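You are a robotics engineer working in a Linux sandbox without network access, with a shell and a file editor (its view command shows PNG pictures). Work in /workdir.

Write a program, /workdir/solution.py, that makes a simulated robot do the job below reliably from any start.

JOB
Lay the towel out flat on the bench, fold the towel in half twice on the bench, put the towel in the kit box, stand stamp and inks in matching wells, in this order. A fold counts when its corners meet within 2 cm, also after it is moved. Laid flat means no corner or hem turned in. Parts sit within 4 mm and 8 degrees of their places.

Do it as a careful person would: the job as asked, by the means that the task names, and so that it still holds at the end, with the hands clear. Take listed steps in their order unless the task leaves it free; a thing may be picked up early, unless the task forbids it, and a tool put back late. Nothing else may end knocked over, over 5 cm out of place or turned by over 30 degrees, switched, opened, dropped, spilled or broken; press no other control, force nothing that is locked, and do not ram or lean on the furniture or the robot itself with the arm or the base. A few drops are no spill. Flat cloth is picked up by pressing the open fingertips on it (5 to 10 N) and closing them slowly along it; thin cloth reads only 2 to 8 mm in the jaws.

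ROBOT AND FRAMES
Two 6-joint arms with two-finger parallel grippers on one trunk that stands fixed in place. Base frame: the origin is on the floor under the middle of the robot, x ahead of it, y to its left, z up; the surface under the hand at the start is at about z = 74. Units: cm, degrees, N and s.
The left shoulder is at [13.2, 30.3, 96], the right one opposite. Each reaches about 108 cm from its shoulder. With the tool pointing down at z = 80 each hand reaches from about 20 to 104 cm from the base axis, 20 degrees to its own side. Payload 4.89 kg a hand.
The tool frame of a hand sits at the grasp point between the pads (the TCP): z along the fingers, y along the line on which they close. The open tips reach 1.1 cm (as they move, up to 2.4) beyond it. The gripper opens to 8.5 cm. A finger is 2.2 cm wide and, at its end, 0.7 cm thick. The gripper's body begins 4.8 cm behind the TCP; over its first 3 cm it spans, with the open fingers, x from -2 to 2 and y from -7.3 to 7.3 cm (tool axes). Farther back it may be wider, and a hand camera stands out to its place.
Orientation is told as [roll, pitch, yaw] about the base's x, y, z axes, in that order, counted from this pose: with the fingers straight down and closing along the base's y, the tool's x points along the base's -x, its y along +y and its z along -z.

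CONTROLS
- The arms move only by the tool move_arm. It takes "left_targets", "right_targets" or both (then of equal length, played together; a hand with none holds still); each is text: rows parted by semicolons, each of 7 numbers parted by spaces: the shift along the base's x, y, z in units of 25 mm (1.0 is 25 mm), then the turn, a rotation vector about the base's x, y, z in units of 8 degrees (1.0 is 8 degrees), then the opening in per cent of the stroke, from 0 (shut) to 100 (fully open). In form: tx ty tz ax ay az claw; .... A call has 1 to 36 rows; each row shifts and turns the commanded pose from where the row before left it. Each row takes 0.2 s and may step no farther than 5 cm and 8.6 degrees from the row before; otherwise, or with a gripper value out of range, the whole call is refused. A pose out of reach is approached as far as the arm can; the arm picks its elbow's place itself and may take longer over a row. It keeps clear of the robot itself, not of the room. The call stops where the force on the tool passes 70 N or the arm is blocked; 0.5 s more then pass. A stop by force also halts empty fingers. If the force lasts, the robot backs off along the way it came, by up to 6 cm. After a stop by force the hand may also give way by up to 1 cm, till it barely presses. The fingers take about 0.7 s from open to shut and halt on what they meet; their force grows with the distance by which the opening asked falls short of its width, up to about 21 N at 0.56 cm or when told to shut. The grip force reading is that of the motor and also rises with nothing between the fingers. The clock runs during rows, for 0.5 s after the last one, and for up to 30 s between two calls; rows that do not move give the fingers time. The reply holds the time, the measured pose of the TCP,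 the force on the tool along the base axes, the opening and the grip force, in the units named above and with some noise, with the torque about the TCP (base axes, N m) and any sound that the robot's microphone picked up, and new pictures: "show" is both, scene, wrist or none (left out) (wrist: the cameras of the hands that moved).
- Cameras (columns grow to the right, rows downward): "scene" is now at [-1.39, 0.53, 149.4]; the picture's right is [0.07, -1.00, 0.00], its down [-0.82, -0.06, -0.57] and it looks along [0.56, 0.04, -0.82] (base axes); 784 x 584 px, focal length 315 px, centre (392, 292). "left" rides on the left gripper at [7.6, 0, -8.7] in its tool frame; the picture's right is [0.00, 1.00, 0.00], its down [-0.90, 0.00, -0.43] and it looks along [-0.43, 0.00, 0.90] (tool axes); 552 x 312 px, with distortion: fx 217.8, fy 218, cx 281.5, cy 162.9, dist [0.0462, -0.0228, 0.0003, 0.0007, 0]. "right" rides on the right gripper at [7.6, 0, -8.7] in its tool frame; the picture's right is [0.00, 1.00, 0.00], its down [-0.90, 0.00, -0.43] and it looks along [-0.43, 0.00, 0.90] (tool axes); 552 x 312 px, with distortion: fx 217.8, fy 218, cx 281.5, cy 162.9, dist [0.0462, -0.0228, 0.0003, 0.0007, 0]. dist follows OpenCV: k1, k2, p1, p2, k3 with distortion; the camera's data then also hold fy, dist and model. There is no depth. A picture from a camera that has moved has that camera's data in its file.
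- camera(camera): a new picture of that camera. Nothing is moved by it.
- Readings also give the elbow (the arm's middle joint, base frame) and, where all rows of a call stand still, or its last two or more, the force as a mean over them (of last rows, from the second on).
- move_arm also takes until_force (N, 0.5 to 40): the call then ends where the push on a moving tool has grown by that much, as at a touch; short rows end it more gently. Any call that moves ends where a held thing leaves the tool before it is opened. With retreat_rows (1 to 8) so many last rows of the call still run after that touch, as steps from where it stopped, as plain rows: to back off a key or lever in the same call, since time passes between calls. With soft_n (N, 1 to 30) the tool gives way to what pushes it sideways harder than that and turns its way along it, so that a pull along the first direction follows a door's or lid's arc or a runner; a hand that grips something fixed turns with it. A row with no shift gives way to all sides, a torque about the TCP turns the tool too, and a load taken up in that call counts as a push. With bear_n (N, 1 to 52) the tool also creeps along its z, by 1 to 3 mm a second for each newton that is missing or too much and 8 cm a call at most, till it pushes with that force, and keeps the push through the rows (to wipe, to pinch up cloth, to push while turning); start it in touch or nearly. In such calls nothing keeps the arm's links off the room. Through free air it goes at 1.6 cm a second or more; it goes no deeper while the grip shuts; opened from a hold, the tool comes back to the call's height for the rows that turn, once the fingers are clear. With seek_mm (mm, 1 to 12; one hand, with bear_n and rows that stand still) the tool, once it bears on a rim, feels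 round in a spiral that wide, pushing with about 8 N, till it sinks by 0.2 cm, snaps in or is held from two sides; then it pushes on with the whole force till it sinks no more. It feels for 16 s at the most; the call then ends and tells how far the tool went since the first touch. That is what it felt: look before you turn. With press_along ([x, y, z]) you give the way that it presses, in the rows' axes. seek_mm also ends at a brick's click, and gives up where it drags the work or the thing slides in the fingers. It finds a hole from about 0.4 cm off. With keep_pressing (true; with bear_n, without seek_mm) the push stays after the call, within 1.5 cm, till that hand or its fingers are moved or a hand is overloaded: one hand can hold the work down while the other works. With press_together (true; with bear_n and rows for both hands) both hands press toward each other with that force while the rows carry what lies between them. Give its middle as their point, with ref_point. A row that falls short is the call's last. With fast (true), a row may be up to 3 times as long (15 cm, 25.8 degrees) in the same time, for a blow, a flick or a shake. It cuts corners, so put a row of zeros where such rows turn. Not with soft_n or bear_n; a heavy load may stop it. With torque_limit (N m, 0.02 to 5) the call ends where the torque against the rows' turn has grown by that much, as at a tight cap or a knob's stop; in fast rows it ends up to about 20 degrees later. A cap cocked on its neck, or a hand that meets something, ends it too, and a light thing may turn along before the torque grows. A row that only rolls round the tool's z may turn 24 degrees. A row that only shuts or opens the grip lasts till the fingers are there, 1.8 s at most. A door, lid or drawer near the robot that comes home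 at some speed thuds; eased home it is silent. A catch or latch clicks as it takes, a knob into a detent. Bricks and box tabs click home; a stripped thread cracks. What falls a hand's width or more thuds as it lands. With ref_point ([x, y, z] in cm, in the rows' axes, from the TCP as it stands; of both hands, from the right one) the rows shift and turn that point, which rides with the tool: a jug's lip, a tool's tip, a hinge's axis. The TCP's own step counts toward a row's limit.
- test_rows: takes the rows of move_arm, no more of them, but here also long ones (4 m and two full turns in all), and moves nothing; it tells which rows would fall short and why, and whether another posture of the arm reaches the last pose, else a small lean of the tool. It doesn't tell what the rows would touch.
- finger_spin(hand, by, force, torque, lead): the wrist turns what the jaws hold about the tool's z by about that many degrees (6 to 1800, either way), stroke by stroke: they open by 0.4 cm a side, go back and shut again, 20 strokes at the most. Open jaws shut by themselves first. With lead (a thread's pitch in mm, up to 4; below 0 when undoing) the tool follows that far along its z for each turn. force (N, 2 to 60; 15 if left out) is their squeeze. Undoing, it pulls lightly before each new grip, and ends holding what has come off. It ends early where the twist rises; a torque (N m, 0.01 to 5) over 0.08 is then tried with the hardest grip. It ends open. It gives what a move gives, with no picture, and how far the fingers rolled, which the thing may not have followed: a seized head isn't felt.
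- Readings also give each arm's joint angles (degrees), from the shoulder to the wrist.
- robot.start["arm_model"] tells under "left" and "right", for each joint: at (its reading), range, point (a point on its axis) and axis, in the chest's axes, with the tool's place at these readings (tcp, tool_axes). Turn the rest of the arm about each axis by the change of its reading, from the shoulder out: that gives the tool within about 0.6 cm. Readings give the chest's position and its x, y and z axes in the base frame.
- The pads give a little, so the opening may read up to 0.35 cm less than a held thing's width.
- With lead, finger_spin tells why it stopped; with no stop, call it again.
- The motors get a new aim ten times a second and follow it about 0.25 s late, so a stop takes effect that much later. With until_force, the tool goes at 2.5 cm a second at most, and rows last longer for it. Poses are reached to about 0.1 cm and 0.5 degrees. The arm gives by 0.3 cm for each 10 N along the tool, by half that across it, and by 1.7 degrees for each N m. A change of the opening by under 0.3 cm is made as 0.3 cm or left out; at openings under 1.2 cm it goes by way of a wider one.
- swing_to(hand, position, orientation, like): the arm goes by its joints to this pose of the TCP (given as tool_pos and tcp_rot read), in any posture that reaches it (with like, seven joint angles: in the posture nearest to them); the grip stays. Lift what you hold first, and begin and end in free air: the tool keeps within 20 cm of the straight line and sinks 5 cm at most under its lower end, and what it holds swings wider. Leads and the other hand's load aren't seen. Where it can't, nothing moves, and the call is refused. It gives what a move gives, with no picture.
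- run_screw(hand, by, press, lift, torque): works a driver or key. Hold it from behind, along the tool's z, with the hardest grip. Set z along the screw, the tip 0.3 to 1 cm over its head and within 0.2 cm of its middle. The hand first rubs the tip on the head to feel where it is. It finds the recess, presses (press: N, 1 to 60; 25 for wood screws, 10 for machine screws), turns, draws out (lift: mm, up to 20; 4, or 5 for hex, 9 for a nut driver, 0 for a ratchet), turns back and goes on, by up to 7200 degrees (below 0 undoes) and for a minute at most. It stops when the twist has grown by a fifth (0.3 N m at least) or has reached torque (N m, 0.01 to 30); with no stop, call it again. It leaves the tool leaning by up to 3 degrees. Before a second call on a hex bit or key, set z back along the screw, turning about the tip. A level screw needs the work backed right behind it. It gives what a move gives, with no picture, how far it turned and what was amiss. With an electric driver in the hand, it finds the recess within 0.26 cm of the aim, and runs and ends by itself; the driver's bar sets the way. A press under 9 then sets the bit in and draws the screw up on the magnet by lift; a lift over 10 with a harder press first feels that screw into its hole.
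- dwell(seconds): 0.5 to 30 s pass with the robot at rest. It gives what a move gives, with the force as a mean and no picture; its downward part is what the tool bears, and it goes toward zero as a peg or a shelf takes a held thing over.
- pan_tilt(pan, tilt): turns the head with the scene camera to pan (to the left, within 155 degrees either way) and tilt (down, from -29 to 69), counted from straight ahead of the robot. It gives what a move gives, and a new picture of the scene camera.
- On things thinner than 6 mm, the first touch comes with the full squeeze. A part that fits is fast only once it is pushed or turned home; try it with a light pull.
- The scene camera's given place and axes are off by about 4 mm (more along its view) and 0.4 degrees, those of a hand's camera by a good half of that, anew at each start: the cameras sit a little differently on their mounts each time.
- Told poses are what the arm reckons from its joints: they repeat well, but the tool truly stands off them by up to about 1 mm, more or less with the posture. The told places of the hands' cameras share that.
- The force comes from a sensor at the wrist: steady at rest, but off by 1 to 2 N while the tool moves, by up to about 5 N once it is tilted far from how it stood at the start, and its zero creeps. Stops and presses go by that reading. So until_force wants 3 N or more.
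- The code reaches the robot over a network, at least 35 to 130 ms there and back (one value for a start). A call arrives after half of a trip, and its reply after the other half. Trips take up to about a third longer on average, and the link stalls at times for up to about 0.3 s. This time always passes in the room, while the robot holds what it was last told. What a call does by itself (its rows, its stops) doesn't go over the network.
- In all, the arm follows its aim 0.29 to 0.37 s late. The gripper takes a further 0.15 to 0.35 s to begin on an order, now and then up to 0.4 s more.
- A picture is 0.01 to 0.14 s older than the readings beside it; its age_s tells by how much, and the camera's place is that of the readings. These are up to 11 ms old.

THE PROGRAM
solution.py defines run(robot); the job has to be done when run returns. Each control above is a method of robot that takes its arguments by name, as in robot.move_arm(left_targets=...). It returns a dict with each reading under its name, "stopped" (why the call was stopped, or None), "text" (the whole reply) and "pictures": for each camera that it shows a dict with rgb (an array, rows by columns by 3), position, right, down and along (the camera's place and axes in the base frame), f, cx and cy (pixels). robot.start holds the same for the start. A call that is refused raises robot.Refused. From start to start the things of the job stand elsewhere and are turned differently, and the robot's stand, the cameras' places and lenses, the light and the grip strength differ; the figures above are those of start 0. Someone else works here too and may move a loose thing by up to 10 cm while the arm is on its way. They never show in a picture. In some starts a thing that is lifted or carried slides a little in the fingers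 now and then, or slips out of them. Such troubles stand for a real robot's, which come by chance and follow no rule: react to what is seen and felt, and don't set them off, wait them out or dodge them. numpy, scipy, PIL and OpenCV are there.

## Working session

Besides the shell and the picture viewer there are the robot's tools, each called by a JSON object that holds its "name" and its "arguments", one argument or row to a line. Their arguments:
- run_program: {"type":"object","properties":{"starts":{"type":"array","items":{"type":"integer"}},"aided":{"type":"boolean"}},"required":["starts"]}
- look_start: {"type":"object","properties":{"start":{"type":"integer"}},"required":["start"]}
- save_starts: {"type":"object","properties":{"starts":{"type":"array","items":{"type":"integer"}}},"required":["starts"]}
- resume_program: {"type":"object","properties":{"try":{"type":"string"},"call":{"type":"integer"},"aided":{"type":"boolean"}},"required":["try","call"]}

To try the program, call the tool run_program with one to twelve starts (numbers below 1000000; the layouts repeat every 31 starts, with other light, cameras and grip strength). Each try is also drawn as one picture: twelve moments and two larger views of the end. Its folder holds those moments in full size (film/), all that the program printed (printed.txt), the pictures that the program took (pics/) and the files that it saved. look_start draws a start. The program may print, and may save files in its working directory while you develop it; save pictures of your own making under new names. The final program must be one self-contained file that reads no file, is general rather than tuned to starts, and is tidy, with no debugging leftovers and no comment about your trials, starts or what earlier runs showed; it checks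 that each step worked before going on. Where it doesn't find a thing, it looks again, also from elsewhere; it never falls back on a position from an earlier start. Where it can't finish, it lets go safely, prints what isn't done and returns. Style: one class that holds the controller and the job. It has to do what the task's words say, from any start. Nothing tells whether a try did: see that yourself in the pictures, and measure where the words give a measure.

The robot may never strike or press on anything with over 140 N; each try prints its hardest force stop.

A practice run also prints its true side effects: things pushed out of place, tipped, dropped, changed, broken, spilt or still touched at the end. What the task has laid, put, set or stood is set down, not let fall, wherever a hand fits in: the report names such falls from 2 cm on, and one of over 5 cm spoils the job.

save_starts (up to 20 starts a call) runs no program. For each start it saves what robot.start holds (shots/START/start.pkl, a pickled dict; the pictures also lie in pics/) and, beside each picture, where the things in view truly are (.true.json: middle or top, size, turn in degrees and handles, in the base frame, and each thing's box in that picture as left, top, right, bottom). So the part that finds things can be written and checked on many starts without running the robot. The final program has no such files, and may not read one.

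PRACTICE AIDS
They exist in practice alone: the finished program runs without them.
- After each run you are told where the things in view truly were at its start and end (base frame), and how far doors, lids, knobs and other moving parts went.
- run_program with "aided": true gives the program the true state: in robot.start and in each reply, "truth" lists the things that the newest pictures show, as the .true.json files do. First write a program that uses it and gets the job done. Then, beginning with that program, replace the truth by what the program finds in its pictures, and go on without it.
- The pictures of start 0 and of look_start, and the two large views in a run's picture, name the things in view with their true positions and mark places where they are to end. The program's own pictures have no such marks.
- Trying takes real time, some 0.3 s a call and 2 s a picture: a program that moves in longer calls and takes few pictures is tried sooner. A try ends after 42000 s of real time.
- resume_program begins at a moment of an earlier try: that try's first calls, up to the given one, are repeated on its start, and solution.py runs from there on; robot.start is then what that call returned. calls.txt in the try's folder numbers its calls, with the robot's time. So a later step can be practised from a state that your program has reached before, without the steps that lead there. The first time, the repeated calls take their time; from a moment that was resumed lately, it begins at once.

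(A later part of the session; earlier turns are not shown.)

{"name": "run_program", "arguments": {
  "starts": [1,2,4,5,6,8,11,13,16,18,22,25],
  "aided": true
}}

```text
start 1: the program ran to its end; ended at 794 s after 345 calls; force stops 0; side effects: none; picture: runs/080_start1/film.png
truly, at the start (base frame, cm): towel middle [75.6, 25.4, 76.8], its own corners [[71.7, 38.5, 74.1], [82.8, 27.7, 74.1], [62.9, 14.8, 74.1], [74.1, 34.4, 78.4]], 15% lying open; bench top [82.3, -29.5, 74.0], turned -90.0 degrees; kit box top [58.8, -21.2, 74.5], turned -90.0 degrees; dot stamp middle [59.9, -47.3, 77.6], turned -177.0 degrees; red ink pot middle [66.5, -47.0, 76.9], turned -87.0 degrees; yellow ink pot middle [53.4, -47.7, 76.9], turned -87.0 degrees; green ink pot middle [46.8, -48.0, 76.9], turned -87.0 degrees; blue ink pot middle [73.1, -46.6, 76.9], turned -87.0 degrees; ink tray middle [59.9, -47.3, 74.5], turned -87.0 degrees; kit box middle [58.8, -24.5, 75.8], turned -90.0 degrees
truly, at the end (base frame, cm): towel middle [69.3, 20.1, 74.1], its own corners [[52.4, -3.6, 74.7], [53.6, 41.2, 75.6], [85.6, 44.0, 74.1], [86.8, -3.2, 74.1]], 99% lying open; bench top [82.3, -29.5, 74.0], turned -90.0 degrees; kit box top [58.8, -21.2, 74.5], turned -90.0 degrees; kit box middle [58.8, -24.5, 75.8], turned -90.0 degrees
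EXC <run_path>.Late

start 2: the program ran to its end; ended at 789 s after 325 calls; force stops 0; side effects: towel is still touched; picture: runs/080_start2/film.png
truly, at the start (base frame, cm): towel middle [64.0, 68.7, 76.2], its own corners [[56.5, 79.6, 74.1], [69.2, 70.8, 74.1], [53.1, 56.8, 74.2], [65.1, 79.3, 74.1]], 17% lying open; bench top [67.3, 10.5, 74.0], turned -90.0 degrees; kit box top [43.8, 18.8, 74.5], turned -90.0 degrees; dot stamp middle [47.8, -6.9, 77.6], turned 179.0 degrees; red ink pot middle [54.1, -6.0, 76.9], turned 98.0 degrees; yellow ink pot middle [41.2, -6.8, 76.9], turned -91.0 degrees; green ink pot middle [34.6, -6.7, 76.9], turned -91.0 degrees; blue ink pot middle [61.0, -7.2, 76.9], turned -91.0 degrees; ink tray middle [47.8, -6.9, 74.5], turned -91.0 degrees; kit box middle [43.8, 15.5, 75.8], turned -90.0 degrees
truly, at the end (base frame, cm): towel middle [84.2, -2.6, 74.6], its own corners [[100.6, -27.2, 74.6], [102.0, 20.0, 74.1], [67.6, 21.3, 74.5], [68.0, -24.2, 81.0]], 98% lying open; bench top [67.3, 10.5, 74.0], turned -90.0 degrees; kit box top [43.8, 18.8, 74.5], turned -90.0 degrees; dot stamp middle [47.8, -6.9, 77.6], turned 179.0 degrees; red ink pot middle [54.1, -6.0, 76.9], turned 98.0 degrees; yellow ink pot middle [41.2, -6.8, 76.9], turned -91.0 degrees; green ink pot middle [34.6, -6.7, 76.9], turned -91.0 degrees; blue ink pot middle [61.0, -7.2, 76.9], turned -91.0 degrees; ink tray middle [47.8, -6.9, 74.5], turned -91.0 degrees; kit box middle [43.8, 15.5, 75.8], turned -90.0 degrees; yellow t-shirt middle [62.0, -47.5, 76.2], its own corners (two of the hem, then the upper outer ends) [[56.9, -49.8, 74.3], [62.4, -46.9, 74.2], [65.2, -53.7, 74.1], [57.6, -36.0, 74.1]], the middle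 of its top edge [66.5, -44.0, 74.2], 22% lying open
EXC <run_path>.Late

start 4: the program ran to its end; ended at 743 s after 320 calls; force stops 0; side effects: none; picture: runs/080_start4/film.png
truly, at the start (base frame, cm): towel middle [75.1, 41.6, 76.3], its own corners [[68.3, 52.7, 74.1], [80.9, 44.3, 74.1], [68.9, 32.4, 74.1], [69.4, 52.3, 74.3]], 17% lying open; bench top [87.3, -14.5, 74.0], turned -90.0 degrees; kit box top [63.8, -6.2, 74.5], turned -90.0 degrees; dot stamp middle [68.7, -31.5, 77.6], turned -172.0 degrees; red ink pot middle [75.2, -30.6, 76.9], turned -82.0 degrees; yellow ink pot middle [62.2, -32.4, 76.9], turned -82.0 degrees; green ink pot middle [55.6, -33.3, 76.9], turned -82.0 degrees; blue ink pot middle [81.8, -29.7, 76.9], turned -82.0 degrees; ink tray middle [68.7, -31.5, 74.5], turned -82.0 degrees; kit box middle [63.8, -9.5, 75.8], turned -90.0 degrees
truly, at the end (base frame, cm): towel middle [69.9, 34.8, 74.1], its own corners [[52.0, 57.3, 74.9], [53.1, 10.8, 74.1], [87.6, 11.6, 74.1], [85.1, 58.4, 74.9]], 98% lying open; kit box top [63.8, -6.2, 74.5], turned -90.0 degrees; blue ink pot middle [81.8, -29.7, 76.9], turned -82.0 degrees; kit box middle [63.8, -9.5, 75.8], turned -90.0 degrees
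EXC <run_path>.Late

start 5: the program ran to its end; ended at 918 s after 344 calls; force stops 0; side effects: none; picture: runs/080_start5/film.png
truly, at the start (base frame, cm): towel middle [82.5, 28.4, 76.5], its own corners [[81.6, 41.9, 74.1], [87.7, 27.5, 74.1], [71.2, 27.6, 74.1], [88.0, 37.8, 74.1]], 20% lying open; bench top [97.3, -34.5, 74.0], turned -90.0 degrees; kit box top [73.8, -26.2, 74.5], turned -90.0 degrees; dot stamp middle [73.4, -54.0, 77.6], turned 179.0 degrees; red ink pot middle [78.7, -53.9, 76.9], turned -12.0 degrees; yellow ink pot middle [66.8, -53.9, 76.9], turned -91.0 degrees; green ink pot middle [60.2, -53.7, 76.9], turned -91.0 degrees; blue ink pot middle [86.6, -54.3, 76.9], turned -91.0 degrees; kit box middle [73.8, -29.5, 75.8], turned -90.0 degrees; ink tray middle [73.4, -54.0, 74.5], turned -91.0 degrees
truly, at the end (base frame, cm): towel middle [70.5, -26.4, 75.0], its own corners [[81.7, -19.3, 74.6], [81.1, -18.1, 76.3], [82.6, -18.8, 74.7], [82.2, -19.8, 74.6]], 25% lying open; bench top [97.3, -34.5, 74.0], turned -90.0 degrees; kit box top [73.8, -26.2, 74.5], turned -90.0 degrees; dot stamp middle [73.4, -54.0, 77.6], turned 179.0 degrees; red ink pot middle [78.7, -53.9, 76.9], turned -12.0 degrees; yellow ink pot middle [66.8, -53.9, 76.9], turned -91.0 degrees; green ink pot middle [60.2, -53.7, 76.9], turned -91.0 degrees; blue ink pot middle [86.6, -54.3, 76.9], turned -91.0 degrees; kit box middle [73.8, -29.5, 75.8], turned -90.0 degrees; ink tray middle [73.4, -54.0, 74.5], turned -91.0 degrees
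EXC <run_path>.Late

start 6: the program ran to its end; ended at 915 s after 383 calls; force stops 0; side effects: none; picture: runs/080_start6/film.png
truly, at the start (base frame, cm): towel middle [79.7, 32.9, 76.8], its own corners [[80.4, 46.1, 74.1], [85.2, 31.4, 74.1], [64.9, 29.6, 74.1], [82.0, 40.7, 78.9]], 17% lying open; bench top [87.3, -24.5, 74.0], turned -90.0 degrees; kit box top [63.8, -16.2, 74.5], turned -90.0 degrees; dot stamp middle [67.1, -43.4, 77.6], turned -81.0 degrees; red ink pot middle [74.3, -41.4, 76.9], turned -80.0 degrees; yellow ink pot middle [61.3, -43.8, 76.9], turned -80.0 degrees; green ink pot middle [54.8, -45.0, 76.9], turned -80.0 degrees; blue ink pot middle [80.8, -40.2, 76.9], turned -80.0 degrees; ink tray middle [67.8, -42.6, 74.5], turned -80.0 degrees; kit box middle [63.8, -19.5, 75.8], turned -90.0 degrees
truly, at the end (base frame, cm): towel middle [60.4, -17.9, 75.1], its own corners [[71.4, -9.9, 74.7], [72.9, -12.3, 74.9], [74.2, -12.9, 74.7], [71.6, -10.6, 74.6]], 26% lying open; bench top [87.3, -24.5, 74.0], turned -90.0 degrees; kit box top [63.8, -16.2, 74.5], turned -90.0 degrees; dot stamp middle [67.1, -43.4, 77.6], turned -81.0 degrees; red ink pot middle [74.3, -41.4, 76.9], turned -80.0 degrees; yellow ink pot middle [61.3, -43.8, 76.9], turned -80.0 degrees; green ink pot middle [54.8, -45.0, 76.9], turned -80.0 degrees; blue ink pot middle [80.8, -40.2, 76.9], turned -80.0 degrees; kit box middle [63.8, -19.5, 75.8], turned -90.0 degrees; ink tray middle [67.8, -42.6, 74.5], turned -80.0 degrees

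start 8: the program ran to its end; ended at 889 s after 335 calls; force stops 0; side effects: none; picture: runs/080_start8/film.png
truly, at the start (base frame, cm): towel middle [55.6, 36.4, 76.4], its own corners [[50.2, 48.7, 74.1], [60.9, 37.1, 74.1], [44.8, 27.1, 74.1], [58.8, 45.9, 74.1]], 18% lying open; bench top [67.3, -24.5, 74.0], turned -90.0 degrees; kit box top [43.8, -16.2, 74.5], turned -90.0 degrees; dot stamp middle [48.0, -42.9, 77.6], turned -170.0 degrees; red ink pot middle [54.5, -41.7, 76.9], turned -80.0 degrees; yellow ink pot middle [42.3, -42.9, 76.9], turned -169.0 degrees; green ink pot middle [35.0, -45.2, 76.9], turned -80.0 degrees; blue ink pot middle [61.0, -40.5, 76.9], turned -80.0 degrees; ink tray middle [48.0, -42.9, 74.5], turned -80.0 degrees; kit box middle [43.8, -19.5, 75.8], turned -90.0 degrees
truly, at the end (base frame, cm): towel middle [45.7, -16.2, 74.9], its own corners [[34.0, -23.7, 75.1], [34.1, -24.4, 75.0], [34.0, -24.4, 74.6], [36.5, -24.9, 76.4]], 26% lying open; bench top [67.3, -24.5, 74.0], turned -90.0 degrees; kit box top [43.8, -16.2, 74.5], turned -90.0 degrees; dot stamp middle [48.0, -42.9, 77.6], turned -170.0 degrees; red ink pot middle [54.5, -41.7, 76.9], turned -80.0 degrees; yellow ink pot middle [42.3, -42.9, 76.9], turned -169.0 degrees; green ink pot middle [35.0, -45.2, 76.9], turned -80.0 degrees; blue ink pot middle [61.0, -40.5, 76.9], turned -80.0 degrees; kit box middle [43.8, -19.5, 75.8], turned -90.0 degrees; ink tray middle [48.0, -42.9, 74.5], turned -80.0 degrees

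start 11: the program ran to its end; ended at 818 s after 318 calls; force stops 0; side effects: none; picture: runs/080_start11/film.png
truly, at the start (base frame, cm): towel middle [51.0, 49.5, 76.4], its own corners [[47.1, 62.4, 74.2], [57.1, 50.6, 74.1], [39.1, 42.3, 74.1], [48.7, 59.0, 77.1]], 17% lying open; bench top [62.3, -9.5, 74.0], turned -90.0 degrees; kit box top [38.8, -1.2, 74.5], turned -90.0 degrees; dot stamp middle [43.6, -28.6, 77.6], turned 178.0 degrees; red ink pot middle [50.6, -30.0, 76.9], turned -94.0 degrees; yellow ink pot middle [37.0, -28.3, 76.9], turned -92.0 degrees; green ink pot middle [30.4, -28.1, 76.9], turned -92.0 degrees; blue ink pot middle [56.8, -29.2, 76.9], turned -92.0 degrees; ink tray middle [43.6, -28.6, 74.5], turned -92.0 degrees; kit box middle [38.8, -4.5, 75.8], turned -90.0 degrees
truly, at the end (base frame, cm): towel middle [37.7, -0.9, 74.8], its own corners [[49.4, -8.9, 75.0], [48.7, -9.1, 74.6], [48.5, -9.5, 74.6], [49.3, -8.0, 76.0]], 26% lying open; bench top [62.3, -9.5, 74.0], turned -90.0 degrees; kit box top [38.8, -1.2, 74.5], turned -90.0 degrees; dot stamp middle [43.6, -28.6, 77.6], turned 178.0 degrees; red ink pot middle [50.6, -30.0, 76.9], turned -94.0 degrees; yellow ink pot middle [37.0, -28.3, 76.9], turned -92.0 degrees; green ink pot middle [30.4, -28.1, 76.9], turned -92.0 degrees; blue ink pot middle [56.8, -29.2, 76.9], turned -92.0 degrees; kit box middle [38.8, -4.5, 75.8], turned -90.0 degrees; ink tray middle [43.6, -28.6, 74.5], turned -92.0 degrees; yellow t-shirt middle [57.0, -67.5, 76.2], its own corners (two of the hem, then the upper outer ends) [[51.9, -69.8, 74.3], [57.4, -66.9, 74.2], [60.2, -73.7, 74.1], [52.6, -56.0, 74.1]], the middle of its top edge [61.5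, -64.0, 74.2], 22% lying open

start 13: the program ran to its end; ended at 800 s after 319 calls; force stops 0; side effects: none; picture: runs/080_start13/film.png
truly, at the start (base frame, cm): towel middle [46.3, 68.1, 76.6], its own corners [[41.5, 80.5, 74.1], [52.8, 69.6, 74.1], [33.2, 57.7, 74.1], [46.9, 77.6, 78.0]], 17% lying open; bench top [62.3, 10.5, 74.0], turned -90.0 degrees; kit box top [38.8, 18.8, 74.5], turned -90.0 degrees; dot stamp middle [41.3, -6.8, 77.6], turned 175.0 degrees; red ink pot middle [47.9, -7.4, 76.9], turned -95.0 degrees; yellow ink pot middle [34.5, -5.0, 76.9], turned -176.0 degrees; green ink pot middle [28.2, -5.7, 76.9], turned -95.0 degrees; blue ink pot middle [54.5, -7.9, 76.9], turned -95.0 degrees; kit box middle [38.8, 15.5, 75.8], turned -90.0 degrees; ink tray middle [41.3, -6.8, 74.5], turned -95.0 degrees
truly, at the end (base frame, cm): towel middle [34.2, 18.9, 75.1], its own corners [[43.9, 8.9, 75.1], [43.2, 11.3, 74.6], [45.0, 11.4, 74.9], [43.6, 9.1, 74.6]], 23% lying open; bench top [62.3, 10.5, 74.0], turned -90.0 degrees; kit box top [38.8, 18.8, 74.5], turned -90.0 degrees; dot stamp middle [41.3, -6.8, 77.6], turned 175.0 degrees; red ink pot middle [47.9, -7.4, 76.9], turned -95.0 degrees; yellow ink pot middle [34.5, -5.0, 76.9], turned -176.0 degrees; green ink pot middle [28.2, -5.7, 76.9], turned -95.0 degrees; blue ink pot middle [54.5, -7.9, 76.9], turned -95.0 degrees; kit box middle [38.8, 15.5, 75.8], turned -90.0 degrees; yellow t-shirt middle [57.0, -47.5, 76.2], its own corners (two of the hem, then the upper outer ends) [[51.9, -49.8, 74.3], [57.4, -46.9, 74.2], [60.2, -53.7, 74.1], [52.6, -36.0, 74.1]], the middle of its top edge [61.5, -44.0, 74.2], 22% lying open; ink tray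 middle [41.3, -6.8, 74.5], turned -95.0 degrees

start 16: the program ran to its end; ended at 788 s after 328 calls; force stops 0; side effects: none; picture: runs/080_start16/film.png
truly, at the start (base frame, cm): towel middle [68.4, 85.1, 77.0], its own corners [[62.0, 96.3, 74.1], [74.4, 87.3, 74.1], [59.4, 74.8, 74.1], [69.8, 95.5, 79.1]], 14% lying open; bench top [72.3, 20.5, 74.0], turned -90.0 degrees; kit box top [48.8, 28.8, 74.5], turned -90.0 degrees; dot stamp middle [53.6, 0.7, 77.6], turned 176.0 degrees; red ink pot middle [60.2, 0.2, 76.9], turned -94.0 degrees; yellow ink pot middle [47.0, 1.2, 76.9], turned -94.0 degrees; green ink pot middle [40.4, 1.6, 76.9], turned -94.0 degrees; blue ink pot middle [66.8, -0.2, 76.9], turned -94.0 degrees; ink tray middle [53.6, 0.7, 74.5], turned -94.0 degrees; kit box middle [48.8, 25.5, 75.8], turned -90.0 degrees
truly, at the end (base frame, cm): towel middle [50.7, 29.2, 75.0], its own corners [[41.9, 39.4, 76.1], [40.6, 37.1, 76.0], [39.2, 37.1, 74.7], [39.6, 38.0, 74.7]], 28% lying open; bench top [72.3, 20.5, 74.0], turned -90.0 degrees; kit box top [48.8, 28.8, 74.5], turned -90.0 degrees; dot stamp middle [53.6, 0.7, 77.6], turned 176.0 degrees; red ink pot middle [60.2, 0.2, 76.9], turned -94.0 degrees; yellow ink pot middle [47.0, 1.2, 76.9], turned -94.0 degrees; green ink pot middle [40.4, 1.6, 76.9], turned -94.0 degrees; blue ink pot middle [66.8, -0.2, 76.9], turned -94.0 degrees; kit box middle [48.8, 25.5, 75.8], turned -90.0 degrees; yellow t-shirt middle [67.0, -37.5, 76.2], its own corners (two of the hem, then the upper outer ends) [[61.9, -39.8, 74.3], [67.4, -36.9, 74.2], [70.2, -43.7, 74.1], [62.6, -26.0, 74.1]], the middle of its top edge [71.5, -34.0, 74.2], 22% lying open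; ink tray middle [53.6, 0.7, 74.5], turned -94.0 degrees

start 18: the program ran to its end; ended at 555 s after 227 calls; force stops 0; side effects: none; picture: runs/080_start18/film.png
truly, at the start (base frame, cm): towel middle [58.1, 75.2, 76.6], its own corners [[51.2, 87.0, 74.1], [63.3, 77.6, 74.1], [46.7, 65.7, 74.1], [54.4, 84.2, 78.3]], 18% lying open; bench top [72.3, 15.5, 74.0], turned -90.0 degrees; kit box top [48.8, 23.8, 74.5], turned -90.0 degrees; dot stamp middle [51.6, -2.9, 77.6], turned -175.0 degrees; red ink pot middle [58.2, -2.4, 76.9], turned -85.0 degrees; yellow ink pot middle [46.3, -4.6, 76.9], turned -68.0 degrees; green ink pot middle [38.4, -4.0, 76.9], turned -85.0 degrees; blue ink pot middle [64.7, -1.8, 76.9], turned -85.0 degrees; ink tray middle [51.6, -2.9, 74.5], turned -85.0 degrees; kit box middle [48.8, 20.5, 75.8], turned -90.0 degrees
truly, at the end (base frame, cm): towel middle [81.1, -1.4, 74.1], its own corners [[89.2, -25.2, 74.8], [89.0, 22.2, 74.1], [88.8, 22.4, 74.1], [89.1, -25.1, 74.1]], 51% lying open; bench top [72.3, 15.5, 74.0], turned -90.0 degrees; kit box top [48.8, 23.8, 74.5], turned -90.0 degrees; dot stamp middle [51.6, -2.9, 77.6], turned -175.0 degrees; red ink pot middle [58.2, -2.4, 76.9], turned -85.0 degrees; yellow ink pot middle [46.3, -4.6, 76.9], turned -68.0 degrees; green ink pot middle [38.4, -4.0, 76.9], turned -85.0 degrees; blue ink pot middle [64.7, -1.8, 76.9], turned -85.0 degrees; yellow t-shirt middle [67.0, -42.5, 76.2], its own corners (two of the hem, then the upper outer ends) [[62.0, -44.8, 74.3], [67.4, -41.9, 74.2], [70.3, -48.7, 74.1], [62.6, -31.0, 74.1]], the middle of its top edge [71.5, -39.0, 74.2], 22% lying open

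start 22: the program ran to its end; ended at 849 s after 383 calls; force stops 0; side effects: none; picture: runs/080_start22/film.png
truly, at the start (base frame, cm): towel middle [74.1, 66.5, 76.9], its own corners [[65.5, 76.5, 74.1], [79.3, 69.9, 74.2], [66.8, 53.8, 74.1], [70.6, 76.8, 79.0]], 16% lying open; bench top [77.3, 10.5, 74.0], turned -90.0 degrees; kit box top [53.8, 18.8, 74.5], turned -90.0 degrees; dot stamp middle [54.7, -8.7, 77.6], turned 175.0 degrees; red ink pot middle [61.3, -9.2, 76.9], turned -95.0 degrees; yellow ink pot middle [48.2, -8.1, 76.9], turned -95.0 degrees; green ink pot middle [41.6, -7.6, 76.9], turned -95.0 degrees; blue ink pot middle [66.9, -8.7, 76.9], turned -12.0 degrees; ink tray middle [54.7, -8.7, 74.5], turned -95.0 degrees; kit box middle [53.8, 15.5, 75.8], turned -90.0 degrees
truly, at the end (base frame, cm): towel middle [91.8, -0.7, 74.1], its own corners [[109.0, -24.1, 74.2], [106.5, 20.7, 75.3], [74.3, 21.1, 75.6], [74.9, -23.9, 74.9]], 98% lying open; bench top [77.3, 10.5, 74.0], turned -90.0 degrees; kit box top [53.8, 18.8, 74.5], turned -90.0 degrees; dot stamp middle [54.7, -8.7, 77.6], turned 175.0 degrees; red ink pot middle [61.3, -9.2, 76.9], turned -95.0 degrees; yellow ink pot middle [48.2, -8.1, 76.9], turned -95.0 degrees; green ink pot middle [41.6, -7.6, 76.9], turned -95.0 degrees; blue ink pot middle [66.9, -8.7, 76.9], turned -12.0 degrees; kit box middle [53.8, 15.5, 75.8], turned -90.0 degrees; ink tray middle [54.7, -8.7, 74.5], turned -95.0 degrees; yellow t-shirt middle [72.0, -47.5, 76.2], its own corners (two of the hem, then the upper outer ends) [[66.9, -49.8, 74.3], [72.4, -46.9, 74.2], [75.2, -53.7, 74.1], [67.6, -36.0, 74.1]], the middle of its top edge [76.5, -44.0,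 74.2], 22% lying open
EXC <run_path>.Late

start 25: the program ran to its end; ended at 821 s after 330 calls; force stops 2, the hardest at 88 N; side effects: none; picture: runs/080_start25/film.png
truly, at the start (base frame, cm): towel middle [76.7, 16.5, 76.3], its own corners [[73.8, 28.4, 74.1], [82.9, 17.0, 74.1], [65.1, 9.1, 74.1], [75.8, 28.2, 74.4]], 16% lying open; bench top [82.3, -39.5, 74.0], turned -90.0 degrees; kit box top [58.8, -31.2, 74.5], turned -90.0 degrees; dot stamp middle [60.2, -56.6, 77.6], turned 173.0 degrees; red ink pot middle [66.8, -57.3, 76.9], turned -97.0 degrees; yellow ink pot middle [53.7, -55.8, 76.9], turned -97.0 degrees; green ink pot middle [48.0, -56.3, 76.9], turned -50.0 degrees; blue ink pot middle [73.3, -58.1, 76.9], turned -97.0 degrees; kit box middle [58.8, -34.5, 75.8], turned -90.0 degrees; ink tray middle [60.2, -56.6, 74.5], turned -97.0 degrees
truly, at the end (base frame, cm): towel middle [57.4, -30.2, 74.9], its own corners [[68.5, -21.8, 74.7], [68.6, -21.9, 74.6], [66.9, -20.6, 74.6], [67.5, -20.9, 74.7]], 26% lying open; bench top [82.3, -39.5, 74.0], turned -90.0 degrees; kit box top [58.8, -31.2, 74.5], turned -90.0 degrees; dot stamp middle [60.2, -56.6, 77.6], turned 173.0 degrees; red ink pot middle [66.8, -57.3, 76.9], turned -97.0 degrees; yellow ink pot middle [53.7, -55.8, 76.9], turned -97.0 degrees; green ink pot middle [48.0, -56.3, 76.9], turned -50.0 degrees; blue ink pot middle [73.3, -58.1, 76.9], turned -97.0 degrees; kit box middle [58.8, -34.5, 75.8], turned -90.0 degrees; ink tray middle [60.2, -56.6, 74.5], turned -97.0 degrees
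```

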